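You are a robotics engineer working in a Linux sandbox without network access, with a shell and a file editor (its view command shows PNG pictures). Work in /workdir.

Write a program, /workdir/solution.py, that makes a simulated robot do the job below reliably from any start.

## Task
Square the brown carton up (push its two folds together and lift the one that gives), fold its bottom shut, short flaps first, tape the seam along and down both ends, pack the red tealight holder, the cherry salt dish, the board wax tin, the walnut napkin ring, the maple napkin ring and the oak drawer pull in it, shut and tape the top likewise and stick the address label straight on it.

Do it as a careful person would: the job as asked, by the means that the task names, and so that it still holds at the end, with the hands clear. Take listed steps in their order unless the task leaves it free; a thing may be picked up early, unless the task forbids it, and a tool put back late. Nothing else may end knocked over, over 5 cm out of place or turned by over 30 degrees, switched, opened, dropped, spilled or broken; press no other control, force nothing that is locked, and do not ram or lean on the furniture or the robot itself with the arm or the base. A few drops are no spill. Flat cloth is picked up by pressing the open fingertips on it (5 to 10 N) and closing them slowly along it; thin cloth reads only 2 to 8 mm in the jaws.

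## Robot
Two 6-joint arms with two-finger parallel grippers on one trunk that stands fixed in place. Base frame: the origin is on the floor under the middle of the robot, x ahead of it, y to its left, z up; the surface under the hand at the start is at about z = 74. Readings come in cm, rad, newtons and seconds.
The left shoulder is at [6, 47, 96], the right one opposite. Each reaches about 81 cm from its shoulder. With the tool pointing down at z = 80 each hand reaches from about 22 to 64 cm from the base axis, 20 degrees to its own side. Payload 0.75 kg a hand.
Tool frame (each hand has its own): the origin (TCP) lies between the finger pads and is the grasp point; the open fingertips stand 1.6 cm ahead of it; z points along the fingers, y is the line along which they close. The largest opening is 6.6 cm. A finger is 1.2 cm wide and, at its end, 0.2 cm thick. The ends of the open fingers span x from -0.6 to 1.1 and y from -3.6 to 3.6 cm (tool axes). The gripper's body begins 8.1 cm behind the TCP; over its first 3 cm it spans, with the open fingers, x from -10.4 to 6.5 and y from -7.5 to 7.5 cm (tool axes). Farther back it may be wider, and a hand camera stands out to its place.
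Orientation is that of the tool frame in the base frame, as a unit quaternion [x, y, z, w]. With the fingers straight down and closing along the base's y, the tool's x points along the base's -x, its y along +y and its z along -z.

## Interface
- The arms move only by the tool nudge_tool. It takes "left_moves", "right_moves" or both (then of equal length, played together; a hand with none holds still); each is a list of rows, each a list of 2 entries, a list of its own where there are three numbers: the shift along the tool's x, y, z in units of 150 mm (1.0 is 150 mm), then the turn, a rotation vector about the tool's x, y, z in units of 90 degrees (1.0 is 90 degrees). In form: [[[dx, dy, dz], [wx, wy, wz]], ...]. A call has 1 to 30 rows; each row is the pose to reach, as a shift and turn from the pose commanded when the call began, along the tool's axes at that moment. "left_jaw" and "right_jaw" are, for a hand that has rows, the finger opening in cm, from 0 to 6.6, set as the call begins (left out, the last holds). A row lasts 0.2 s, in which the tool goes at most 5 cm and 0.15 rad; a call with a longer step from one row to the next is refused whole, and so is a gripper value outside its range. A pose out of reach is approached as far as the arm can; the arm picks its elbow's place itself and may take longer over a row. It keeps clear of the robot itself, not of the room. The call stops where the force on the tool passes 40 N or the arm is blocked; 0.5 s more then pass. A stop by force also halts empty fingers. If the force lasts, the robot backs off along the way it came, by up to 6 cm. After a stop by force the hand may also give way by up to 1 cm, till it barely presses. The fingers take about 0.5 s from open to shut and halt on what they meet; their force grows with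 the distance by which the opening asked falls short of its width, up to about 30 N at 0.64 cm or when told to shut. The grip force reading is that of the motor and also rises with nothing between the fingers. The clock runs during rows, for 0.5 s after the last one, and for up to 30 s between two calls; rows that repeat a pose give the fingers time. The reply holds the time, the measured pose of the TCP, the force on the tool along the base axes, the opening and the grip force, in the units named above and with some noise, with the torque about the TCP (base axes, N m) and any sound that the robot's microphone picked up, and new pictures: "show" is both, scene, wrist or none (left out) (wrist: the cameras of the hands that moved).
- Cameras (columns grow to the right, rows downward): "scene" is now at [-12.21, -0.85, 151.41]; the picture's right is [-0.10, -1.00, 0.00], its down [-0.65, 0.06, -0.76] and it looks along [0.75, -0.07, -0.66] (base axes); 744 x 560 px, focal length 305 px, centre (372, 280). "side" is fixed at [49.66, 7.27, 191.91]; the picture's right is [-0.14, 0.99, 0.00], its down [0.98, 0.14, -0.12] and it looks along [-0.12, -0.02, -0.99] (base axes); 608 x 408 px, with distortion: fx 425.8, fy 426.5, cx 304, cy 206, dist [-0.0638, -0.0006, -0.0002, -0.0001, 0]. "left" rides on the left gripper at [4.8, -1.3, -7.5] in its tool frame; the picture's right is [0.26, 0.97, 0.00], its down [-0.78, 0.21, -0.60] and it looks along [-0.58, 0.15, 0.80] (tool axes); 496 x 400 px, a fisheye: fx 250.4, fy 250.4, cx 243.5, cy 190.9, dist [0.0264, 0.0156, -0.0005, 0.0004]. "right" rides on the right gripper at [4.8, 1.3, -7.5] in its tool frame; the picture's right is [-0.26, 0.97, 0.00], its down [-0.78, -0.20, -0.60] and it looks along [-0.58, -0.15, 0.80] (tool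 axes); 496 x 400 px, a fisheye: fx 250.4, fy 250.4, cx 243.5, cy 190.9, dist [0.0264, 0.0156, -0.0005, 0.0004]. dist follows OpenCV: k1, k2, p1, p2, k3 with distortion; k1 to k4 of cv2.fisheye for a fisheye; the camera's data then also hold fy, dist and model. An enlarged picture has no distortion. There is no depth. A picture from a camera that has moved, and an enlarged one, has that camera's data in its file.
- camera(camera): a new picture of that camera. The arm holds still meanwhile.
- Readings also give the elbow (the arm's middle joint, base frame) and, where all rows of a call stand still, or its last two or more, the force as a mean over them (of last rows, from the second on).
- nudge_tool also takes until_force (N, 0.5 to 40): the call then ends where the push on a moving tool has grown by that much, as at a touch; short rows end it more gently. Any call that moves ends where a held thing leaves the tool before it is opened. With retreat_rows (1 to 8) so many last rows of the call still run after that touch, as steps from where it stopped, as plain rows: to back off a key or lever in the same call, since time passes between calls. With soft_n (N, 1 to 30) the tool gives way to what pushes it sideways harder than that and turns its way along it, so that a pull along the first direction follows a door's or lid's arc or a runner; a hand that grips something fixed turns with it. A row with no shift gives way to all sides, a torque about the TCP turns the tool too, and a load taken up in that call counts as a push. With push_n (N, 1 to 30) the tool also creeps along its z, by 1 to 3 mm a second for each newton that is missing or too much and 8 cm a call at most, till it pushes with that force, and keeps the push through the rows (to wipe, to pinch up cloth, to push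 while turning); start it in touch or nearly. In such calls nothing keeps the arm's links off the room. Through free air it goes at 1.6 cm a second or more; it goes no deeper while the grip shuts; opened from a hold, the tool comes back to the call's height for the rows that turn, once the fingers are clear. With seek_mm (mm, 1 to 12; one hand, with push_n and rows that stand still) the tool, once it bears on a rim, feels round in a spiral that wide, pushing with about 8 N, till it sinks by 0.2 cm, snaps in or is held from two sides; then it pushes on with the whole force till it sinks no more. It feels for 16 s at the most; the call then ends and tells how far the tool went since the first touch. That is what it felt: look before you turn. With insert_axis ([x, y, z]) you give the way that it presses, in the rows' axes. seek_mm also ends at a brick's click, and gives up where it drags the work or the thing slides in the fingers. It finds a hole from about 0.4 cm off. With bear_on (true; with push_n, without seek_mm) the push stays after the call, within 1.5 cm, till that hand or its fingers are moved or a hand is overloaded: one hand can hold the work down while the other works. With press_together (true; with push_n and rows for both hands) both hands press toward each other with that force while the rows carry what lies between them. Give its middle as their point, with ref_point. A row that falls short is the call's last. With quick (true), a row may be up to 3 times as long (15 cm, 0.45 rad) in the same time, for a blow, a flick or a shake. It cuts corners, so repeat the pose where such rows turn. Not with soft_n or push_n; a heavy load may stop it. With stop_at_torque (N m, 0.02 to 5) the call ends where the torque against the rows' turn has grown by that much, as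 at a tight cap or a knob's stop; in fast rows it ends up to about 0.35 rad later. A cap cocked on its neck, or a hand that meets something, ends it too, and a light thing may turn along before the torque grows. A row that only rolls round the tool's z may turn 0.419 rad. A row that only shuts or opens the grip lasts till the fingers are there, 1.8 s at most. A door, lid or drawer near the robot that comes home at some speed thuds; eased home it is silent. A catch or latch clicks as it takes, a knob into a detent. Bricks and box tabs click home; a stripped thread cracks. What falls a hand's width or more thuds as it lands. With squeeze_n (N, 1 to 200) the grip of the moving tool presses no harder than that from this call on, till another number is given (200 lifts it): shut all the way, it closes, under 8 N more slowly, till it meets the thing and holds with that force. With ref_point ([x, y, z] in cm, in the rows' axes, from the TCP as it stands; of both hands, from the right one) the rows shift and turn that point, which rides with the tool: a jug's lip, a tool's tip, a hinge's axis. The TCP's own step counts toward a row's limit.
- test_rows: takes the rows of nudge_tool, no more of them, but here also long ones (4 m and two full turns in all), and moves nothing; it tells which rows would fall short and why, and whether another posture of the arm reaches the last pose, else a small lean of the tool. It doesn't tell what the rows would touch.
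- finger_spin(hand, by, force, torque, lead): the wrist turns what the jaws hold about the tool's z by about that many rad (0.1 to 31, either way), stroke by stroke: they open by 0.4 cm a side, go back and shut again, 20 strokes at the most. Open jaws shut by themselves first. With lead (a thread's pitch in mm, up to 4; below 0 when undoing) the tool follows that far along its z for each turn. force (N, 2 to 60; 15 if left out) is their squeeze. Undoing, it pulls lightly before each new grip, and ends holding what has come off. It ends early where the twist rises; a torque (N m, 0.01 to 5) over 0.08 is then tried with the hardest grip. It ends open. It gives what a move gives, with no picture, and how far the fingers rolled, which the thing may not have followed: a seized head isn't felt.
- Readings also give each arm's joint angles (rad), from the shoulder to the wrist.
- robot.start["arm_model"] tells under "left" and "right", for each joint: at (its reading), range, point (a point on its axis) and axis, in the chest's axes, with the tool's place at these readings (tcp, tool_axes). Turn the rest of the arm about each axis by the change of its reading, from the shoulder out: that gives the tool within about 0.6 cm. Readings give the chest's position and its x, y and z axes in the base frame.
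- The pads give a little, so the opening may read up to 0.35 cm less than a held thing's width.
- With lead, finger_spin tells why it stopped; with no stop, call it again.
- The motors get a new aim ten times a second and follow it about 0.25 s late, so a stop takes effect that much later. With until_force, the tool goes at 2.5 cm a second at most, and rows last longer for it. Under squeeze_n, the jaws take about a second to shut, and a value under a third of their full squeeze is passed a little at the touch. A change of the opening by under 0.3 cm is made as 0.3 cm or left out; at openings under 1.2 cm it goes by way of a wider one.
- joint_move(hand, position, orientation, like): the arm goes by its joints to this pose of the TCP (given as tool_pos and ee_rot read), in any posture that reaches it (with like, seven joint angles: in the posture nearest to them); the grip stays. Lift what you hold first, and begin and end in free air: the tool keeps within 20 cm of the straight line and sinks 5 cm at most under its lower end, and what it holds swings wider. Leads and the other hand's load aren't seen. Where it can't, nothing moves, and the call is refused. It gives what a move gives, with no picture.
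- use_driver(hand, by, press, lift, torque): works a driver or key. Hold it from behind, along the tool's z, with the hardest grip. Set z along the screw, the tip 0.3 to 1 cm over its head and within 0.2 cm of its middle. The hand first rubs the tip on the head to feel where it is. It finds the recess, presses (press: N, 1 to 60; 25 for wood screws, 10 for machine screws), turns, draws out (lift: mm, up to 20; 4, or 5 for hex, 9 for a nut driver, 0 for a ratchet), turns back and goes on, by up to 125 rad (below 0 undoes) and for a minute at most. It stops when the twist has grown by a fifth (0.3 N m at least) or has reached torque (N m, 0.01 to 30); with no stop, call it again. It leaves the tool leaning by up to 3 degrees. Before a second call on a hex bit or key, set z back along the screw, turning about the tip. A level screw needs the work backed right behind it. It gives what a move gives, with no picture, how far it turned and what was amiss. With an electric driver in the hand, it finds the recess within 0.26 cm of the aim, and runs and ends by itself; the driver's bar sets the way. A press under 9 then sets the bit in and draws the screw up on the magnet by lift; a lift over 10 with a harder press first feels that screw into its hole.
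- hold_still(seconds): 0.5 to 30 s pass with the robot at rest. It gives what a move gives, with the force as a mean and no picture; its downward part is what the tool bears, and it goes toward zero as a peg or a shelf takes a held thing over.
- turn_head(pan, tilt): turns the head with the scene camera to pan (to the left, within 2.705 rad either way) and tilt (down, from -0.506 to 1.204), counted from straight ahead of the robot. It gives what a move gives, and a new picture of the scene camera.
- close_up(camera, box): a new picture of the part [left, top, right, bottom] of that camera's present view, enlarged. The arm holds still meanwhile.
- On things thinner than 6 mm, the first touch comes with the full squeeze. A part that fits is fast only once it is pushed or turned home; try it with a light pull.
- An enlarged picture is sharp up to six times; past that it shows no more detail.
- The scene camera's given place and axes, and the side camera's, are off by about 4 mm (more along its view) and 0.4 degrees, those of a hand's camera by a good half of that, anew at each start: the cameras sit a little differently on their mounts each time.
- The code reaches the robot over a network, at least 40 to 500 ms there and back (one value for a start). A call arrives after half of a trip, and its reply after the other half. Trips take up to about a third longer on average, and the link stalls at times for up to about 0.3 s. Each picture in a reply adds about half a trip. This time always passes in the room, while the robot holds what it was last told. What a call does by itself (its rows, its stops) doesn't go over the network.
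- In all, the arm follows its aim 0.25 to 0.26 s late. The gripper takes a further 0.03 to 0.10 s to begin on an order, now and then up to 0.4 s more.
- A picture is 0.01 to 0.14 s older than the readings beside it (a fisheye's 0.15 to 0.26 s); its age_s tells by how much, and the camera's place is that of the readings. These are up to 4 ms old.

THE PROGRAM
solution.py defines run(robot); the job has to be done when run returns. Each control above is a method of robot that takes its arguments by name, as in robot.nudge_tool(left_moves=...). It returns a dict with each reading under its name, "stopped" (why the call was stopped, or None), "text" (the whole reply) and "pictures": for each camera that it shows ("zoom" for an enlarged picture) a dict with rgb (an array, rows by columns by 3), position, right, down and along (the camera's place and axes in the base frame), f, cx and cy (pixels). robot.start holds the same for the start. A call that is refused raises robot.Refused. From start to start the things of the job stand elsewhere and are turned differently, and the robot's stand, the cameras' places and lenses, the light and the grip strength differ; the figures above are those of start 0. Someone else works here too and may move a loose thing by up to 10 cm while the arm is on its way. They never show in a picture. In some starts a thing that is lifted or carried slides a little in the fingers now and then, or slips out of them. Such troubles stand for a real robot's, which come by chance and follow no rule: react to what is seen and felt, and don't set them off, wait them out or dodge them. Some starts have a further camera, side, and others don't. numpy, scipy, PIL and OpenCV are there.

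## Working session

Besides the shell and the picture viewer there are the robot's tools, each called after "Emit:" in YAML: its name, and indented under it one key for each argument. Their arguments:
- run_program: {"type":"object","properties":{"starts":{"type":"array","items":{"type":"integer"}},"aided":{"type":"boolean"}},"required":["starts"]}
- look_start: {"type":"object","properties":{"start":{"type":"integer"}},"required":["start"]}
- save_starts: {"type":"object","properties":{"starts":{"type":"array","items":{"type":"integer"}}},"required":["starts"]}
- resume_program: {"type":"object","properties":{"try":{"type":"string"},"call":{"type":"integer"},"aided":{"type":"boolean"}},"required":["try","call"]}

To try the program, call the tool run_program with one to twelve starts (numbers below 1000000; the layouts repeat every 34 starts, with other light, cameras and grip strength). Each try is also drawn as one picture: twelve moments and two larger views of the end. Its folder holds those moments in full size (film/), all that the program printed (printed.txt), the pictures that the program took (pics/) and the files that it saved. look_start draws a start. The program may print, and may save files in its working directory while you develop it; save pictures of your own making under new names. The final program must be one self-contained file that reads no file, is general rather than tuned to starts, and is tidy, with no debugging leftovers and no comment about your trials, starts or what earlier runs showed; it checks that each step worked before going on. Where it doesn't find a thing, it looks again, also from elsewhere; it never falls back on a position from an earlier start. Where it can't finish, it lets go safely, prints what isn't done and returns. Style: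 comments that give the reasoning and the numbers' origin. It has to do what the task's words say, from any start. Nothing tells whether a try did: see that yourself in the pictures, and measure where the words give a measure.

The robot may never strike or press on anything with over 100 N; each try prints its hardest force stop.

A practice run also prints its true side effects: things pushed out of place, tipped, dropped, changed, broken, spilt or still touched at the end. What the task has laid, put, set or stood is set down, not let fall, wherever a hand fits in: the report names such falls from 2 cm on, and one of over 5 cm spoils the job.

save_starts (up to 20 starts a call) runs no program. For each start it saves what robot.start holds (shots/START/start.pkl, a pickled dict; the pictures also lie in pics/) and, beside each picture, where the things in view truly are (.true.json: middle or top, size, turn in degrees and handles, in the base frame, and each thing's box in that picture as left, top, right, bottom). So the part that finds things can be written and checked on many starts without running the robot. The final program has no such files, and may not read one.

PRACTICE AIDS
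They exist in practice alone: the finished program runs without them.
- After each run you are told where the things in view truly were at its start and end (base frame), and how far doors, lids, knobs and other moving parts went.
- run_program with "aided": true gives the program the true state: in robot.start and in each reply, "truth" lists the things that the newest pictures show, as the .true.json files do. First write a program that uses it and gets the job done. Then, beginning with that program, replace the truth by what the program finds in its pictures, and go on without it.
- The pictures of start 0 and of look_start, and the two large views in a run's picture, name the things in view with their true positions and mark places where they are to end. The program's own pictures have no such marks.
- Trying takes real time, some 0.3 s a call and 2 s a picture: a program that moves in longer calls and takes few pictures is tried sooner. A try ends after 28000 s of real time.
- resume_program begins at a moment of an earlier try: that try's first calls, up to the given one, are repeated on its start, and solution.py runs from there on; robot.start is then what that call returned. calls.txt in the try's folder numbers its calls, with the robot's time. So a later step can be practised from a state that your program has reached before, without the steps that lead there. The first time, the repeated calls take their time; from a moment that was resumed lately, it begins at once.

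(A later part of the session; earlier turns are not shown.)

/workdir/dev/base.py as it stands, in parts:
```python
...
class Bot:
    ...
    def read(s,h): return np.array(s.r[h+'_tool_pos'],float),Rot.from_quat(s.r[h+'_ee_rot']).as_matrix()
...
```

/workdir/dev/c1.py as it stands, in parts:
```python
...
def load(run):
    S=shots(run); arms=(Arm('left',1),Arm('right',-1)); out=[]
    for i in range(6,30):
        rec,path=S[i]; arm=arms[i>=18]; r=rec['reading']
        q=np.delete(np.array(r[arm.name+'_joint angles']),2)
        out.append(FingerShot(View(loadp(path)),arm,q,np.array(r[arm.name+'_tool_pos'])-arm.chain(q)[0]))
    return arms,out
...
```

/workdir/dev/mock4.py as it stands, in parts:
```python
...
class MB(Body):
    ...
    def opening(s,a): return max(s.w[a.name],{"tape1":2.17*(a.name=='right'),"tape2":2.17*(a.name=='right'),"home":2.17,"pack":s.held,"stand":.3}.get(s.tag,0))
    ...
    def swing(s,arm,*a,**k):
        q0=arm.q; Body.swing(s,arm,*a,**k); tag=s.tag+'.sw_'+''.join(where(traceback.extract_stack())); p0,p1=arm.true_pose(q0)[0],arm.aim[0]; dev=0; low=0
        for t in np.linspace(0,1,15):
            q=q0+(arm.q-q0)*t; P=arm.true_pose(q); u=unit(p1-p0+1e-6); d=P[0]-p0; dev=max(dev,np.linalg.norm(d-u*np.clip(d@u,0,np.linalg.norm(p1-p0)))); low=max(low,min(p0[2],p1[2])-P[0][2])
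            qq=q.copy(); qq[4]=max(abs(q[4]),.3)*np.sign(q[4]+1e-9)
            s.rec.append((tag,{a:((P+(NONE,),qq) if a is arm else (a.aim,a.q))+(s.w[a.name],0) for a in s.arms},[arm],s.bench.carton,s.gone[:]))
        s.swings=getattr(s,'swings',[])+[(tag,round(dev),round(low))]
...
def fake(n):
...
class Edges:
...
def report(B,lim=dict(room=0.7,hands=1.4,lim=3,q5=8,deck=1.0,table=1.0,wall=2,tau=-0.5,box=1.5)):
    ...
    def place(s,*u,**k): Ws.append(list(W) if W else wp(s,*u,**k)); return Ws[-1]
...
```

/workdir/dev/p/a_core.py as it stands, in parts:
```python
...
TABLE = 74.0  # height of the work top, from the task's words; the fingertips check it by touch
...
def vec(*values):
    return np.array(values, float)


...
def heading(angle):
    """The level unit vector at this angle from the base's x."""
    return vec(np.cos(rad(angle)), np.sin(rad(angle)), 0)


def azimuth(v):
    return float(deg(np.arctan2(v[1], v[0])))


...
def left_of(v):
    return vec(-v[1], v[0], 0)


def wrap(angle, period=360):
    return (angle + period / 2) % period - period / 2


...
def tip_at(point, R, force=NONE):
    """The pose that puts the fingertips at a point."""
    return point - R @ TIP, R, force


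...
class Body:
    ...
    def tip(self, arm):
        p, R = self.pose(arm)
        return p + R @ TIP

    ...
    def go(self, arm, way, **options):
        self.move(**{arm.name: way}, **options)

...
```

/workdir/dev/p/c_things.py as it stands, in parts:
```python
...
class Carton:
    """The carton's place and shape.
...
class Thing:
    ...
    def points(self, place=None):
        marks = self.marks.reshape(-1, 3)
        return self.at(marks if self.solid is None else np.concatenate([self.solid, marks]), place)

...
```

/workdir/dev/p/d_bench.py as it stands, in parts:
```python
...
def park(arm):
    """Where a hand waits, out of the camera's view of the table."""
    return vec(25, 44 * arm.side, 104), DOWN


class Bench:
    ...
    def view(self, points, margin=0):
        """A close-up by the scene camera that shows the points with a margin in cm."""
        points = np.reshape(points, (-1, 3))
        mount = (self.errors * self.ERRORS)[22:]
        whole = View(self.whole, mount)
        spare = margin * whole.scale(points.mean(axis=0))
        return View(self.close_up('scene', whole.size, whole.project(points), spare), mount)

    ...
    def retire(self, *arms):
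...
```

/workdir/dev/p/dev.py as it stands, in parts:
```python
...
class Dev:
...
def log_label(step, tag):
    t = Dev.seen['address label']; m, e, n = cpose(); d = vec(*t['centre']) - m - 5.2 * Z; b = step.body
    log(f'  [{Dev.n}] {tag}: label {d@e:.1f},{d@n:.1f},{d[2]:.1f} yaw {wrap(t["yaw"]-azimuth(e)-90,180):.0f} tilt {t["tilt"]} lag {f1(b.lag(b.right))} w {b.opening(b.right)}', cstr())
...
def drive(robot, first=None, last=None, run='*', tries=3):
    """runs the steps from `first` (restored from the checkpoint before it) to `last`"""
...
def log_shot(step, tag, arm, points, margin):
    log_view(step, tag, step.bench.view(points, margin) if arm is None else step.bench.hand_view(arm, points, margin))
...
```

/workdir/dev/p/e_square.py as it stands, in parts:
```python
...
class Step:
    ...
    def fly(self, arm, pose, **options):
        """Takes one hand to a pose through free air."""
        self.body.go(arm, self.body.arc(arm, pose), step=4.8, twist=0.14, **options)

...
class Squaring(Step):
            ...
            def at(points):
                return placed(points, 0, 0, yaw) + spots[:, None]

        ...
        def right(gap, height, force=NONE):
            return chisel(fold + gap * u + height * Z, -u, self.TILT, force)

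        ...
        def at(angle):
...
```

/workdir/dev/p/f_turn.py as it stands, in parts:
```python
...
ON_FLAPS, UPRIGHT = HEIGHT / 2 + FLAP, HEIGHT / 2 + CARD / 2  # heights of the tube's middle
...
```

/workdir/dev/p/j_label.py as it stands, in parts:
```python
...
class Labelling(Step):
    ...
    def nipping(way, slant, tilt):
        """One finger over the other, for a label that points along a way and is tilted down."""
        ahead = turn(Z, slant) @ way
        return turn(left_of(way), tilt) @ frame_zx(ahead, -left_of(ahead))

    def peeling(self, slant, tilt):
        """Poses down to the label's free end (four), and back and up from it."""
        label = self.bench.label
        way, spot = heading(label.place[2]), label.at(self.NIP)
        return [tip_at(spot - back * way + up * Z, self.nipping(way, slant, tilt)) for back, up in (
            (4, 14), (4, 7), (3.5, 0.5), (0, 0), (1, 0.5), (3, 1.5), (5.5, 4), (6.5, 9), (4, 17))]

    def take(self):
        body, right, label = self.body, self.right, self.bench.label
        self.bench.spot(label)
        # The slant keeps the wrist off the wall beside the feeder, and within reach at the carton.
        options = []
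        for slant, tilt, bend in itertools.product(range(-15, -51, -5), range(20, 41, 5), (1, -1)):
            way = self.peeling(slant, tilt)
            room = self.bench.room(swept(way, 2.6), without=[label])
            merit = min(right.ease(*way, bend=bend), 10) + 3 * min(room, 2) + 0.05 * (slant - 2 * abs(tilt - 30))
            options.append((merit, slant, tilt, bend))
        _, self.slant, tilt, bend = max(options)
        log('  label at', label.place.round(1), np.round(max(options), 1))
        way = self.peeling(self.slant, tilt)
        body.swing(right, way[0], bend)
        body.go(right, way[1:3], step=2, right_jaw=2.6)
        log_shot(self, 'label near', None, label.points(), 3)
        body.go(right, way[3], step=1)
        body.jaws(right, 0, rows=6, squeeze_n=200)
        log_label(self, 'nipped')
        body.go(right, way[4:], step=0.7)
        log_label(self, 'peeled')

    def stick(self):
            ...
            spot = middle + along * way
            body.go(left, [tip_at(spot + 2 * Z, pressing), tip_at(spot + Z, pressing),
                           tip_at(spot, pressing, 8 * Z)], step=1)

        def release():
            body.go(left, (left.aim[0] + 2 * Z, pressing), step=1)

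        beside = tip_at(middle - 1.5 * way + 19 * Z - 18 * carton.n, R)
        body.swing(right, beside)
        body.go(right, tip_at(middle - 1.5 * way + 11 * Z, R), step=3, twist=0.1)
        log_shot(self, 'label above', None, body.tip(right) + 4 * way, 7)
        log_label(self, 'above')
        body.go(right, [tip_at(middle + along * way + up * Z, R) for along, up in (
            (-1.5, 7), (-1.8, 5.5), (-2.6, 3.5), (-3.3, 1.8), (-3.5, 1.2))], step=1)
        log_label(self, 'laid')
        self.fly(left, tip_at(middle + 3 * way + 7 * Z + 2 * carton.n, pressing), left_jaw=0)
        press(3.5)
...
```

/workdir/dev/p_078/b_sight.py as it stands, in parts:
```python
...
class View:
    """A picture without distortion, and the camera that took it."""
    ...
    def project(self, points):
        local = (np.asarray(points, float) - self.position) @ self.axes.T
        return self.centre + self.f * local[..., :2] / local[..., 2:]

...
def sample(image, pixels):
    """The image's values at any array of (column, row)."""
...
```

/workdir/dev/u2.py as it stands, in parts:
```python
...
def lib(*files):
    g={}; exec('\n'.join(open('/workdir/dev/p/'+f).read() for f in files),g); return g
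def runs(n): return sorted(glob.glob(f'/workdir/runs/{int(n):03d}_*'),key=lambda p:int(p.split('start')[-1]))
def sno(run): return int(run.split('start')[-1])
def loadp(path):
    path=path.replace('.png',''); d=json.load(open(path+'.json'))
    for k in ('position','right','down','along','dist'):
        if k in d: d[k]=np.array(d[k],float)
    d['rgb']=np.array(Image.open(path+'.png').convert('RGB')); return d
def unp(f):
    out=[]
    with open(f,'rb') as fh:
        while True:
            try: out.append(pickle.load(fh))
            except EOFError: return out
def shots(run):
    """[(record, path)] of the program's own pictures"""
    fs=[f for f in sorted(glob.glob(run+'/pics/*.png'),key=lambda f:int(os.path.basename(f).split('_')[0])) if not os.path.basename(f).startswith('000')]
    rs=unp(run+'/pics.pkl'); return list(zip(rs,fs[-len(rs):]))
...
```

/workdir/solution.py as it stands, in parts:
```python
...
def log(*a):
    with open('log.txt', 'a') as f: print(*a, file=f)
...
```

View /tmp/m.png

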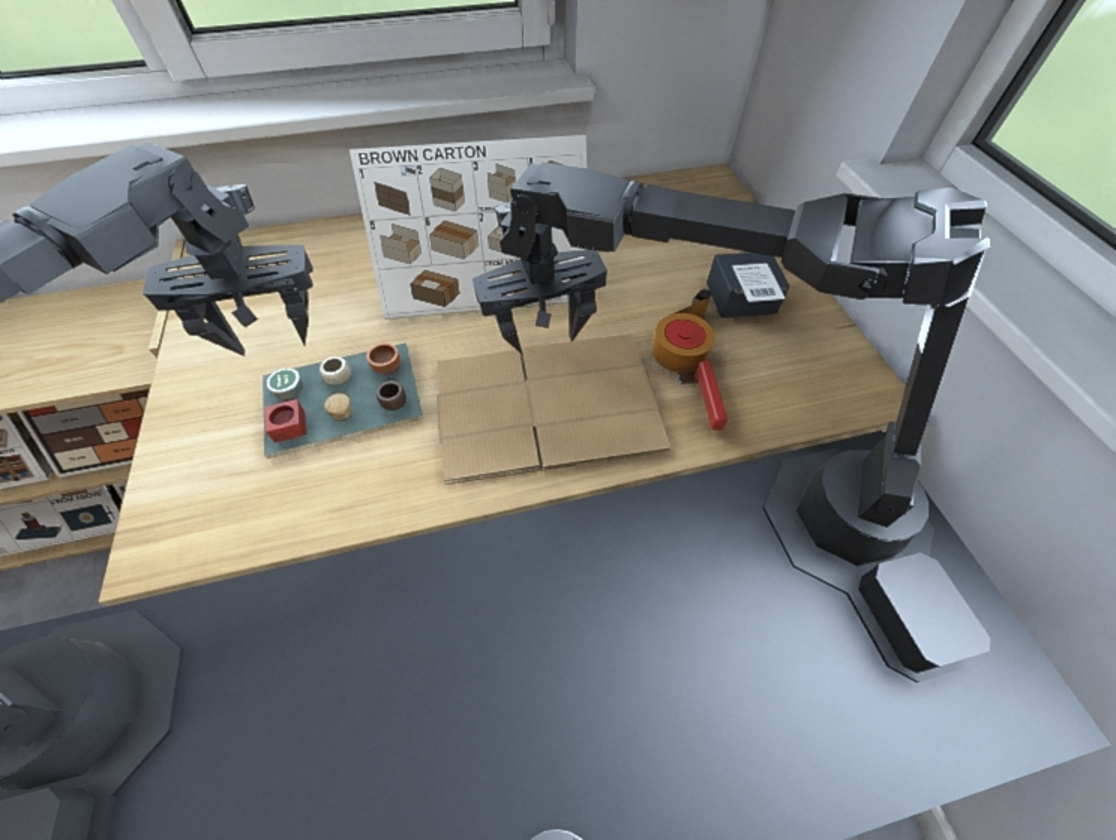

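```bash
cd /workdir; cat dev/u2.py | head -40; cat > /tmp/t24.py <<'EOF'
import sys; sys.path.insert(0,'/workdir/dev')
from u2 import *
g=lib('a_core.py','b_sight.py','c_things.py','d_bench.py'); globals().update(g)
import pickle
for n in range(34):
    S=pickle.load(open(f'/workdir/shots/{n}/start.pkl','rb')); view=View(S['pictures']['scene'])
    xs, ys = np.arange(50, 76.0), np.arange(-30, 21.0)
    tints = sample(view.tints(), view.project(np.stack(np.meshgrid(xs, ys, TABLE), -1)[:, :, 0]))
    white = np.linalg.norm(tints[..., :2] - (-0.17, 0.26), axis=-1) < 0.12
    f=lambda w:np.min(xs[ndimage.binary_opening(w, np.ones((9, 2))).any(axis=0)], initial=76.0)
    o=ndimage.binary_opening(white, np.ones((9, 2)))
    print(n,f(white),f(white&(tints[...,2]>-0.1)),f(white&(tints[...,2]>0.05)), np.percentile(tints[o][:,2],[10,50,90]).round(2) if o.any() else '', open(f'/workdir/dev/fronts/{n}').read()[:30] if os.path.exists(f'/workdir/dev/fronts/{n}') else '')
EOF
python3 /tmp/t24.py
```

```text
"""helpers for runs of the new-style program"""
import sys,glob,json,os,pickle
sys.path.insert(0,'/workdir/dev/p')
import numpy as np, cv2
from PIL import Image
np.set_printoptions(precision=2, suppress=True, linewidth=200)
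def lib(*files):
    g={}; exec('\n'.join(open('/workdir/dev/p/'+f).read() for f in files),g); return g
def runs(n): return sorted(glob.glob(f'/workdir/runs/{int(n):03d}_*'),key=lambda p:int(p.split('start')[-1]))
def sno(run): return int(run.split('start')[-1])
def loadp(path):
    path=path.replace('.png',''); d=json.load(open(path+'.json'))
    for k in ('position','right','down','along','dist'):
        if k in d: d[k]=np.array(d[k],float)
    d['rgb']=np.array(Image.open(path+'.png').convert('RGB')); return d
def unp(f):
    out=[]
    with open(f,'rb') as fh:
        while True:
            try: out.append(pickle.load(fh))
            except EOFError: return out
def shots(run):
    """[(record, path)] of the program's own pictures"""
    fs=[f for f in sorted(glob.glob(run+'/pics/*.png'),key=lambda f:int(os.path.basename(f).split('_')[0])) if not os.path.basename(f).startswith('000')]
    rs=unp(run+'/pics.pkl'); return list(zip(rs,fs[-len(rs):]))
def grid(ims,cols,w=None,out='/tmp/m.png',labels=None):
    ims=[np.array(Image.open(i).convert('RGB')) if isinstance(i,str) else i for i in ims]
    ims=[np.dstack([i]*3) if i.ndim==2 else i for i in ims]
    if w: ims=[cv2.resize(i,(w,int(i.shape[0]*w/i.shape[1])),interpolation=cv2.INTER_AREA) for i in ims]
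    H=max(i.shape[0] for i in ims); W=max(i.shape[1] for i in ims); o=np.zeros((H*((len(ims)+cols-1)//cols),W*cols,3),np.uint8)
    for k,i in enumerate(ims):
        i=np.ascontiguousarray(i.astype(np.uint8))
        if labels: cv2.putText(i,str(labels[k]),(3,15),0,0.5,(255,255,0),1,cv2.LINE_AA)
        o[k//cols*H:k//cols*H+i.shape[0],k%cols*W:k%cols*W+i.shape[1]]=i
    Image.fromarray(o).save(out)
0 53.0 76.0 76.0 [-1.22 -0.57 -0.18] {'front': 23.0, 'back': 69.0, 
1 50.0 73.0 73.0 [-1.27 -0.66 -0.16] {'front': 27.75, 'back': 73.0,
2 67.0 76.0 76.0 [-1.37 -0.61 -0.16] {'front': 23.25, 'back': 71.0,
3 65.0 76.0 76.0 [-1.13 -0.49  0.06] {'front': 22.5, 'back': 65.0, 
4 53.0 76.0 76.0 [-1.29 -0.77 -0.35] {'front': 23.0, 'back': 69.0, 
5 74.0 76.0 76.0 [-1.21 -1.02 -0.44] {'front': 28.25, 'back': 72.0,
6 57.0 76.0 76.0 [-1.21 -0.56 -0.28] 
7 70.0 76.0 76.0 [-1.38 -1.1  -0.18] {'front': 23.5, 'back': 69.0, 
8 68.0 76.0 76.0 [-1.23 -0.68 -0.15] {'front': 28.25, 'back': 76.0,
9 66.0 76.0 76.0 [-1.13 -0.66 -0.13] {'front': 26.75, 'back': 74.0,
10 71.0 71.0 71.0 [-1.28 -0.67  0.17] {'front': 23.25, 'back': 70.0,
11 50.0 70.0 71.0 [-1.31 -0.58 -0.28] {'front': 23.0, 'back': 70.0, 
12 71.0 76.0 76.0 [-1.13 -0.87 -0.44] {'front': 27.75, 'back': 74.0,
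13 52.0 76.0 76.0 [-1.23 -0.57 -0.18] 
14 51.0 76.0 76.0 [-1.24 -0.56 -0.35] 
15 68.0 71.0 71.0 [-1.14 -0.64  0.13] {'front': 23.0, 'back': 70.0, 
16 52.0 76.0 76.0 [-1.37 -0.69 -0.27] 
17 65.0 76.0 76.0 [-1.18 -0.74 -0.12] {'front': 23.5, 'back': 71.0, 
18 70.0 76.0 76.0 [-1.25 -0.86 -0.06] 
19 71.0 76.0 76.0 [-1.22 -0.95 -0.48] 
20 71.0 76.0 76.0 [-1.19 -0.71  0.13] 
21 67.0 76.0 76.0 [-1.39 -0.94 -0.04] {'front': 23.25, 'back': 68.0,
22 69.0 76.0 76.0 [-1.16 -0.77 -0.33] {'front': 31.5, 'back': 76.0, 
23 70.0 70.0 71.0 [-1.31 -0.75  0.1 ] 
24 56.0 76.0 76.0 [-1.3  -0.73 -0.24] {'front': 22.0, 'back': 65.0, 
25 68.0 76.0 76.0 [-1.25 -0.83 -0.26] 
26 70.0 76.0 76.0 [-1.02 -0.77 -0.38] 
27 53.0 76.0 76.0 [-1.27 -0.64 -0.29] {'front': 23.25, 'back': 70.0,
28 66.0 71.0 71.0 [-1.27 -0.78  0.19] 
29 53.0 70.0 71.0 [-1.36 -0.6   0.12] {'front': 23.0, 'back': 54.0, 
30 74.0 76.0 76.0 [-1.18 -1.   -0.56] 
31 58.0 76.0 76.0 [-1.25 -0.7  -0.32] 
32 55.0 76.0 76.0 [-1.2  -0.56 -0.27] 
33 62.0 76.0 76.0 [-1.23 -0.86 -0.3 ] 
```

```bash
cd /workdir; cat > /tmp/t24.py <<'EOF'
import sys; sys.path.insert(0,'/workdir/dev')
from u2 import *
g=lib('a_core.py','b_sight.py','c_things.py','d_bench.py'); globals().update(g)
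for run in runs(78)+runs(79)+runs(76):
    fs=[f for r,f in shots(run)]
    f=[f for f in fs if 'zoom' in f][24]
    view=View(loadp(f))
    xs, ys = np.arange(50, 76.0), np.arange(-30, 21.0)
    tints = sample(view.tints(), view.project(np.stack(np.meshgrid(xs, ys, TABLE), -1)[:, :, 0]))
    white = np.linalg.norm(tints[..., :2] - (-0.17, 0.26), axis=-1) < 0.12
    f=lambda w:np.min(xs[ndimage.binary_opening(w, np.ones((9, 2))).any(axis=0)], initial=76.0)
    o=ndimage.binary_opening(white, np.ones((9, 2)))
    print(sno(run),f(white),f(white&(tints[...,2]>-0.15)),f(white&(tints[...,2]>0.0)), np.percentile(tints[o][:,2],[10,50,90]).round(2) if o.any() else '')
EOF
python3 /tmp/t24.py
```

```text
1 72.0 72.0 73.0 [-0.03  0.1   0.15]
2 72.0 72.0 72.0 [0.07 0.17 0.2 ]
3 64.0 64.0 64.0 [0.05 0.16 0.17]
4 69.0 69.0 70.0 [-0.01  0.14  0.17]
7 69.0 69.0 69.0 [0.04 0.13 0.17]
8 76.0 76.0 76.0 
9 73.0 73.0 74.0 [-0.01  0.08  0.17]
10 70.0 70.0 70.0 [0.05 0.13 0.18]
11 70.0 70.0 70.0 [0.01 0.11 0.15]
12 76.0 76.0 76.0 
3 64.0 64.0 64.0 [0.05 0.16 0.17]
4 69.0 69.0 69.0 [-0.01  0.12  0.17]
12 76.0 76.0 76.0 
15 69.0 69.0 69.0 [0.06 0.14 0.18]
17 70.0 70.0 70.0 [0.06 0.13 0.18]
21 66.0 66.0 68.0 [-0.11 -0.04  0.04]
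22 76.0 76.0 76.0 
24 66.0 66.0 66.0 [0.07 0.15 0.17]
29 53.0 68.0 69.0 [-0.16  0.11  0.16]
0 70.0 70.0 70.0 [0.05 0.11 0.13]
5 73.0 73.0 73.0 [0.03 0.12 0.17]
27 69.0 69.0 69.0 [0.05 0.13 0.13]
```

```bash
cd /workdir; sed -i 's|        white = np.linalg.norm(tints\[..., :2\] - (-0.17, 0.26), axis=-1) < 0.12|        white = (np.linalg.norm(tints[..., :2] - (-0.17, 0.26), axis=-1) < 0.12) \& (tints[..., 2] > -0.15)|' dev/p/d_bench.py; sed -i "s/'back': 54.0/'back': 68.0/" dev/fronts/29; tail -22 runs/079_start29/calls.txt | cut -c1-330; python3 - <<'EOF'
import sys; sys.path.insert(0,'/workdir/dev')
from u2 import *
M=unp('/workdir/runs/079_start29/moves.pkl')
for m in M[-7:]: print(m['n'],np.degrees(m['reading']['right_joint angles']).round(),m['reading']['right_tool_pos'])
EOF
```

```text
570 1208.8 s nudge_tool
571 1213.6 s nudge_tool
572 1213.7 s close_up
573 1215.8 s nudge_tool
574 1215.9 s close_up
575 1216.8 s nudge_tool
576 1219.4 s nudge_tool
577 1221.4 s nudge_tool
578 1224.0 s nudge_tool
579 1225.6 s nudge_tool
580 1227.5 s nudge_tool
581 1229.3 s nudge_tool
582 1229.4 s close_up
583 1232.6 s joint_move
584 1234.7 s nudge_tool
585 1234.8 s close_up
586 1236.2 s nudge_tool
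587 1238.2 s nudge_tool
588 1244.8 s nudge_tool
589 1245.8 s nudge_tool
590 1246.7 s nudge_tool
591 1247.7 s nudge_tool
581 [  8. -32.   0. 123.   2.  88.  12.] [25.09, -43.63, 104.03]
584 [  -9.   22.    0.  143.   22.  -47. -101.] [46.1, -58.66, 82.96]
586 [  -8.   26.    0.  135.   24.  -44. -103.] [49.48, -59.08, 82.23]
587 [  -9.   26.    0.  135.   23.  -45. -103.] [49.82, -59.19, 83.01]
589 [  -9.  -12.    0.  138.   69.  -17. -154.] [45.57, -58.32, 99.35]
590 [  -9.  -12.    0.  137.   69.  -16. -154.] [45.6, -58.31, 99.4]
591 [  -9.  -12.    0.  137.   69.  -16. -154.] [45.59, -58.31, 99.42]
```

```bash
cd /workdir; python3 - <<'EOF'
import sys; sys.path.insert(0,'/workdir/dev')
from u2 import *
for n in (1,10,5,27,2,11,29): print(n,eval(open(f'/workdir/dev/fronts/{n}').read())['address label'])
for r in ('078_start2','078_start11','078_start1','078_start10','077_start5'):
    M=[m for m in unp(f'/workdir/runs/{r}/moves.pkl') if m['tag']=='label']
    print(r); os.system(f'grep -E "TROUBLE|label at" /workdir/runs/{r}/log.txt | cut -c1-200')
    for m in M[:6]: print('  ',m['n'],np.degrees(m['reading']['right_joint angles']).round(),m['reading']['right_tool_pos'])
EOF
```

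```text
TROUBLE [371] joint_move was refused: it found no way there; nothing moved ['run', 'stick', 'swing', 'call']
TROUBLE [378] joint_move was refused: it found no way there; nothing moved ['run', 'stick', 'swing', 'call']
== label at call 387
== label at call 386
== label at call 353
1 [51.07, -45.62, 358.75]
10 [44.5, -47.92, 325.75]
5 [51.67, -45.07, 345.0]
27 [49.65, -41.1, 360.12]
2 [55.95, -48.1, 324.25]
11 [43.07, -50.03, 32.25]
29 [54.52, -59.23, 352.12]
078_start2
   367 [ 28.  34.   0. 114. -80.  60.  46.] [49.41, -42.95, 82.19]
   369 [ 24.  35.   0. 111. -83.  58.  44.] [51.87, -44.65, 81.98]
   370 [ 24.  35.   0. 111. -83.  59.  44.] [52.16, -44.77, 82.66]
   371 [ 30.  14.   0. 112. -69.  67.  23.] [48.69, -42.35, 96.07]
078_start11
   374 [ -24.   25.    0.  164.  -17.  -74. -114.] [35.81, -54.13, 82.24]
   376 [ -15.   26.    0.  160.   -9.  -70. -112.] [38.48, -52.63, 81.78]
   377 [ -15.   25.    0.  160.   -8.  -71. -111.] [38.89, -52.77, 82.63]
   378 [-28. -28.   0. 162. -53. -26. -70.] [35.28, -54.81, 96.07]
078_start1
   363 [  21.   21.    0.  148. -139.   54.   71.] [43.83, -43.9, 82.98]
   365 [  18.   24.    0.  142. -140.   50.   68.] [46.79, -43.94, 82.62]
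   366 [  18.   23.    0.  142. -140.   52.   69.] [47.1, -43.96, 83.35]
   367 [  22.  -12.    0.  146. -105.   35.   26.] [42.71, -44.39, 96.79]
   369 [ 36.  35.   0.  73.  54.  86. 149.] [35.74, -5.73, 95.99]
   371 [ 34.  46.   0.  74.  54.  81. 138.] [37.27, -6.59, 86.08]
078_start10
   362 [ 39.  25.   0. 137. -77.  61.  63.] [37.52, -43.68, 81.89]
   364 [ 33.  26.   0. 135. -82.  60.  61.] [40.01, -45.41, 81.75]
   365 [ 33.  25.   0. 135. -82.  61.  62.] [40.21, -45.52, 82.27]
   366 [ 41.  -2.   0. 134. -63.  72.  32.] [36.82, -42.99, 95.58]
   368 [ 36.  30.   0.  82.  62.  76. 154.] [35.97, -4.33, 97.54]
   370 [ 34.  41.   0.  83.  65.  71. 141.] [37.67, -5.21, 87.53]
077_start5
   332 [  31.   24.    0.  138. -106.   54.   65.] [43.63, -42.84, 82.47]
   333 [  26.   27.    0.  133. -109.   52.   63.] [46.59, -43.56, 82.03]
   334 [  26.   26.    0.  133. -109.   53.   64.] [46.85, -43.55, 82.58]
   335 [ 32.  -4.   0. 136. -82.  52.  28.] [42.69, -42.44, 95.99]
   337 [ 34.  34.   0.  74.  58.  85. 151.] [36.3, -5.78, 97.23]
   338 [ 33.  45.   0.  75.  58.  80. 140.] [38.12, -6.53, 87.11]
```

```bash
cd /workdir/dev/p; python3 - <<'EOF'
s=open('j_label.py').read()
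s=s.replace('''        """Poses down to the label's free end (four), and back and up from it."""
        label = self.bench.label
        way, spot = heading(label.place[2]), label.at(self.NIP)
        return [tip_at(spot - back * way + up * Z, self.nipping(way, slant, tilt)) for back, up in (
            (4, 14), (4, 7), (3.5, 0.5), (0, 0), (1, 0.5), (3, 1.5), (5.5, 4), (6.5, 9), (4, 17))]
''','''        """Five poses down to the label's free end, and more that draw it back and up.

        They begin and end ahead of the shoulder: the wrist can't change its bend close to a wall.
        """
        label = self.bench.label
        way, spot = heading(label.place[2]), label.at(self.NIP)
        tips = [spot - back * way + up * Z for back, up in (
            (4, 14), (4, 7), (3.5, 0.5), (0, 0), (1, 0.5), (3, 1.5), (5.5, 4), (6.5, 9), (4, 17))]
        clear = tips[-1] + max(self.right.shoulder[1] + 4 - tips[-1][1], 0) * Y + 2 * Z
        return [tip_at(tip, self.nipping(way, slant, tilt)) for tip in [clear] + tips + [clear]]
''')
s=s.replace('''        body.go(right, way[1:3], step=2, right_jaw=2.6)
        log_shot(self, 'label near', None, label.points(), 3)
        body.go(right, way[3], step=1)''','''        body.go(right, way[1:4], step=2, right_jaw=2.6)
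        log_shot(self, 'label near', None, label.points(), 3)
        body.go(right, way[4], step=1)''')
s=s.replace('''        body.go(right, way[4:], step=0.7)
        log_label(self, 'peeled')
''','''        body.go(right, way[5:-2], step=0.7)
        body.go(right, way[-2:], step=2)
        log_label(self, 'peeled')
        self.bench.retire(right)  # on the way to the carton the hand rolls over, with the label hanging
        log_label(self, 'parked')
''')
s=s.replace("body.swing(right, beside)","self.fly(right, beside)")
open('j_label.py','w').write(s)
EOF
cd /workdir; cat > /tmp/t25.py <<'EOF'
import sys; sys.path.insert(0,'/workdir/dev')
from mock4 import *
for n in range(34):
    B=fake(n); B.carton=Carton([36,0,-30,90]+[90]*8,UPRIGHT); B.body.tag='label'; G=[]; g['log']=lambda *a:G.append(a[2].tolist())
    try: Labelling(B).run()
    except Trouble as t: print(n,t); continue
    a=B.body.right; o={}
    for tag,row,moved,c,gone in B.body.rec:
        if a in moved:
            (p,R,F),q,w,tau=row[a]; o.setdefault(tag,[]).append((p[2],(p+9*R[:,2])[2]))
    print(n,B.label.place.round(),G[-1],' '.join(f'{k[6:]} {np.min(v,axis=0).round()}' for k,v in o.items() if 'retire' in k),[s for s in B.body.swings],report(B))
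EOF
python3 /tmp/t25.py | cut -c1-260
```

```text
0 [ 55. -46.   2.] [15.2, -15.0, 30.0, 1.0] retire [98. 93.] [('label.sw_take', 8, 0)] 
1 [ 51. -46. 359.] [15.2, -15.0, 30.0, 1.0] retire [98. 93.] [('label.sw_take', 7, 0)] 
2 [ 56. -48. 324.] [13.3, -15.0, 40.0, 1.0] retire [98. 93.] [('label.sw_take', 3, 0)] 
3 [ 46. -48. 336.] [15.2, -15.0, 30.0, 1.0] retire [98. 93.] [('label.sw_take', 5, 0)] 
4 [ 49. -41. 360.] [15.2, -15.0, 30.0, 1.0] retire [98. 93.] [('label.sw_take', 7, 0)] 
5 [ 52. -45. 345.] [15.2, -15.0, 30.0, 1.0] retire [98. 93.] [('label.sw_take', 6, 0)] 
6 [ 49. -48.   3.] [15.2, -15.0, 30.0, 1.0] retire [98. 93.] [('label.sw_take', 7, 0)] 
7 [ 48. -46. 355.] [15.2, -15.0, 30.0, 1.0] retire [98. 93.] [('label.sw_take', 6, 0)] 
8 [ 60. -43. 350.] [15.2, -15.0, 30.0, 1.0] retire [98. 93.] [('label.sw_take', 7, 0)] 
9 [ 58. -47.  10.] [15.0, -20.0, 30.0, 1.0] retire [98. 93.] [('label.sw_take', 8, 0)] 
10 [ 44. -48. 326.] [15.2, -15.0, 30.0, 1.0] retire [98. 93.] [('label.sw_take', 4, 0)] 
11 [ 43. -50.  32.] [11.4, -15.0, 40.0, -1.0] sw_retire [101.  95.] retire [98. 93.] [('label.sw_take', 17, 0), ('label.sw_retire', 17, 0)] 
12 [ 54. -56.   0.] [15.0, -20.0, 30.0, 1.0] retire [98. 93.] [('label.sw_take', 7, 0)] 
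13 [ 48. -51.  29.] [14.2, -15.0, 40.0, -1.0] sw_retire [101.  95.] retire [98. 93.] [('label.sw_take', 17, 0), ('label.sw_retire', 17, 0)] 
14 [ 50. -41.   0.] [15.2, -15.0, 30.0, 1.0] retire [98. 93.] [('label.sw_take', 7, 0)] 
15 [ 50. -61.  18.] [13.5, -40.0, 25.0, -1.0] sw_retire [101.  94.] retire [98. 93.] [('label.sw_take', 14, 0), ('label.sw_retire', 14, 0)] 
16 [ 45. -48. -35.] [14.8, -15.0, 35.0, 1.0] retire [98. 93.] [('label.sw_take', 4, 0)] 
17 [ 43. -43. 342.] [15.2, -15.0, 30.0, 1.0] retire [98. 93.] [('label.sw_take', 5, 1)] 
18 [ 50. -51.   0.] [15.2, -15.0, 30.0, 1.0] retire [98. 93.] [('label.sw_take', 7, 0)] 
19 [ 48. -56.  10.] [14.5, -30.0, 30.0, 1.0] retire [98. 93.] [('label.sw_take', 7, 0)] 
20 [ 51. -58. -29.] [15.2, -15.0, 30.0, 1.0] retire [98. 93.] [('label.sw_take', 5, 0)] 
21 [ 43. -57. 356.] [14.2, -25.0, 35.0, 1.0] retire [98. 93.] [('label.sw_take', 4, 1)] 
22 [ 66. -49.  12.] [14.8, -25.0, 30.0, 1.0] retire [98. 93.] [('label.sw_take', 8, 0)] 
23 [ 56. -54. -11.] [15.2, -15.0, 30.0, 1.0] retire [98. 93.] [('label.sw_take', 6, 0)] 
24 [ 41. -44.  11.] [9.8, -35.0, 30.0, 1.0] retire [98. 92.] [('label.sw_take', 5, 1)] label.take deck=0.7
25 [ 49. -51.  16.] [14.5, -30.0, 30.0, 1.0] retire [98. 93.] [('label.sw_take', 7, 0)] 
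26 [ 56. -48.  14.] [14.8, -15.0, 25.0, -1.0] sw_retire [101.  93.] retire [98. 93.] [('label.sw_take', 8, 0), ('label.sw_retire', 8, 0)] 
27 [ 50. -41. 360.] [15.2, -15.0, 30.0, 1.0] retire [98. 93.] [('label.sw_take', 7, 0)] 
28 [ 53. -62.  32.] [13.8, -25.0, 20.0, -1.0] sw_retire [99. 92.] retire [98. 93.] [('label.sw_take', 3, 2), ('label.sw_retire', 3, 2)] 
29 [ 55. -59. 352.] [15.2, -15.0, 30.0, 1.0] retire [98. 93.] [('label.sw_take', 7, 0)] 
30 [ 64. -50.  -9.] [15.2, -15.0, 30.0, 1.0] retire [98. 93.] [('label.sw_take', 7, 0)] 
31 [ 48. -50.  21.] [14.2, -35.0, 30.0, 1.0] retire [98. 93.] [('label.sw_take', 7, 0)] 
32 [ 48. -43.   1.] [15.2, -15.0, 30.0, 1.0] retire [98. 93.] [('label.sw_take', 6, 0)] 
33 [ 55. -46.   0.] [15.2, -15.0, 30.0, 1.0] retire [98. 93.] [('label.sw_take', 7, 0)] 
```

```bash
cd /workdir/dev/p; cat > x6.py <<'EOF'


def run(robot):
    import traceback
    bench = drive(robot, last='seen')
    if bench is None: return
    body = bench.body
    try:
        Dev.tag = 'label'
        lab = Labelling(bench); lab.take()
        c = Carton([36, 0, -30, 90] + [90] * 8, UPRIGHT)
        way, middle = -c.e, c.top - lab.ASIDE * c.n
        R = lab.nipping(way, lab.slant, 35)
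        lab.fly(lab.right, tip_at(middle - 1.5 * way + 19 * Z - 18 * c.n, R))
        body.go(lab.right, tip_at(middle - 1.5 * way + 11 * Z, R), step=3, twist=0.1)
        log_shot(lab, 'label above', None, body.tip(lab.right) + 4 * way, 7)
        t = Dev.seen['address label']; d = vec(*t['centre']) - body.tip(lab.right)
        log('RESULT', f'{d@way:.1f},{d@left_of(way):.1f},{d[2]:.1f} yaw {wrap(t["yaw"]-azimuth(way)-90,180):.1f} tilt {t["tilt"]} w {body.opening(lab.right)}')
    except Exception: log('RESULT', traceback.format_exc())
EOF
./mk [a-w]_*.py dev.py x6.py
```

```text
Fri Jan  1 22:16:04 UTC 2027
```

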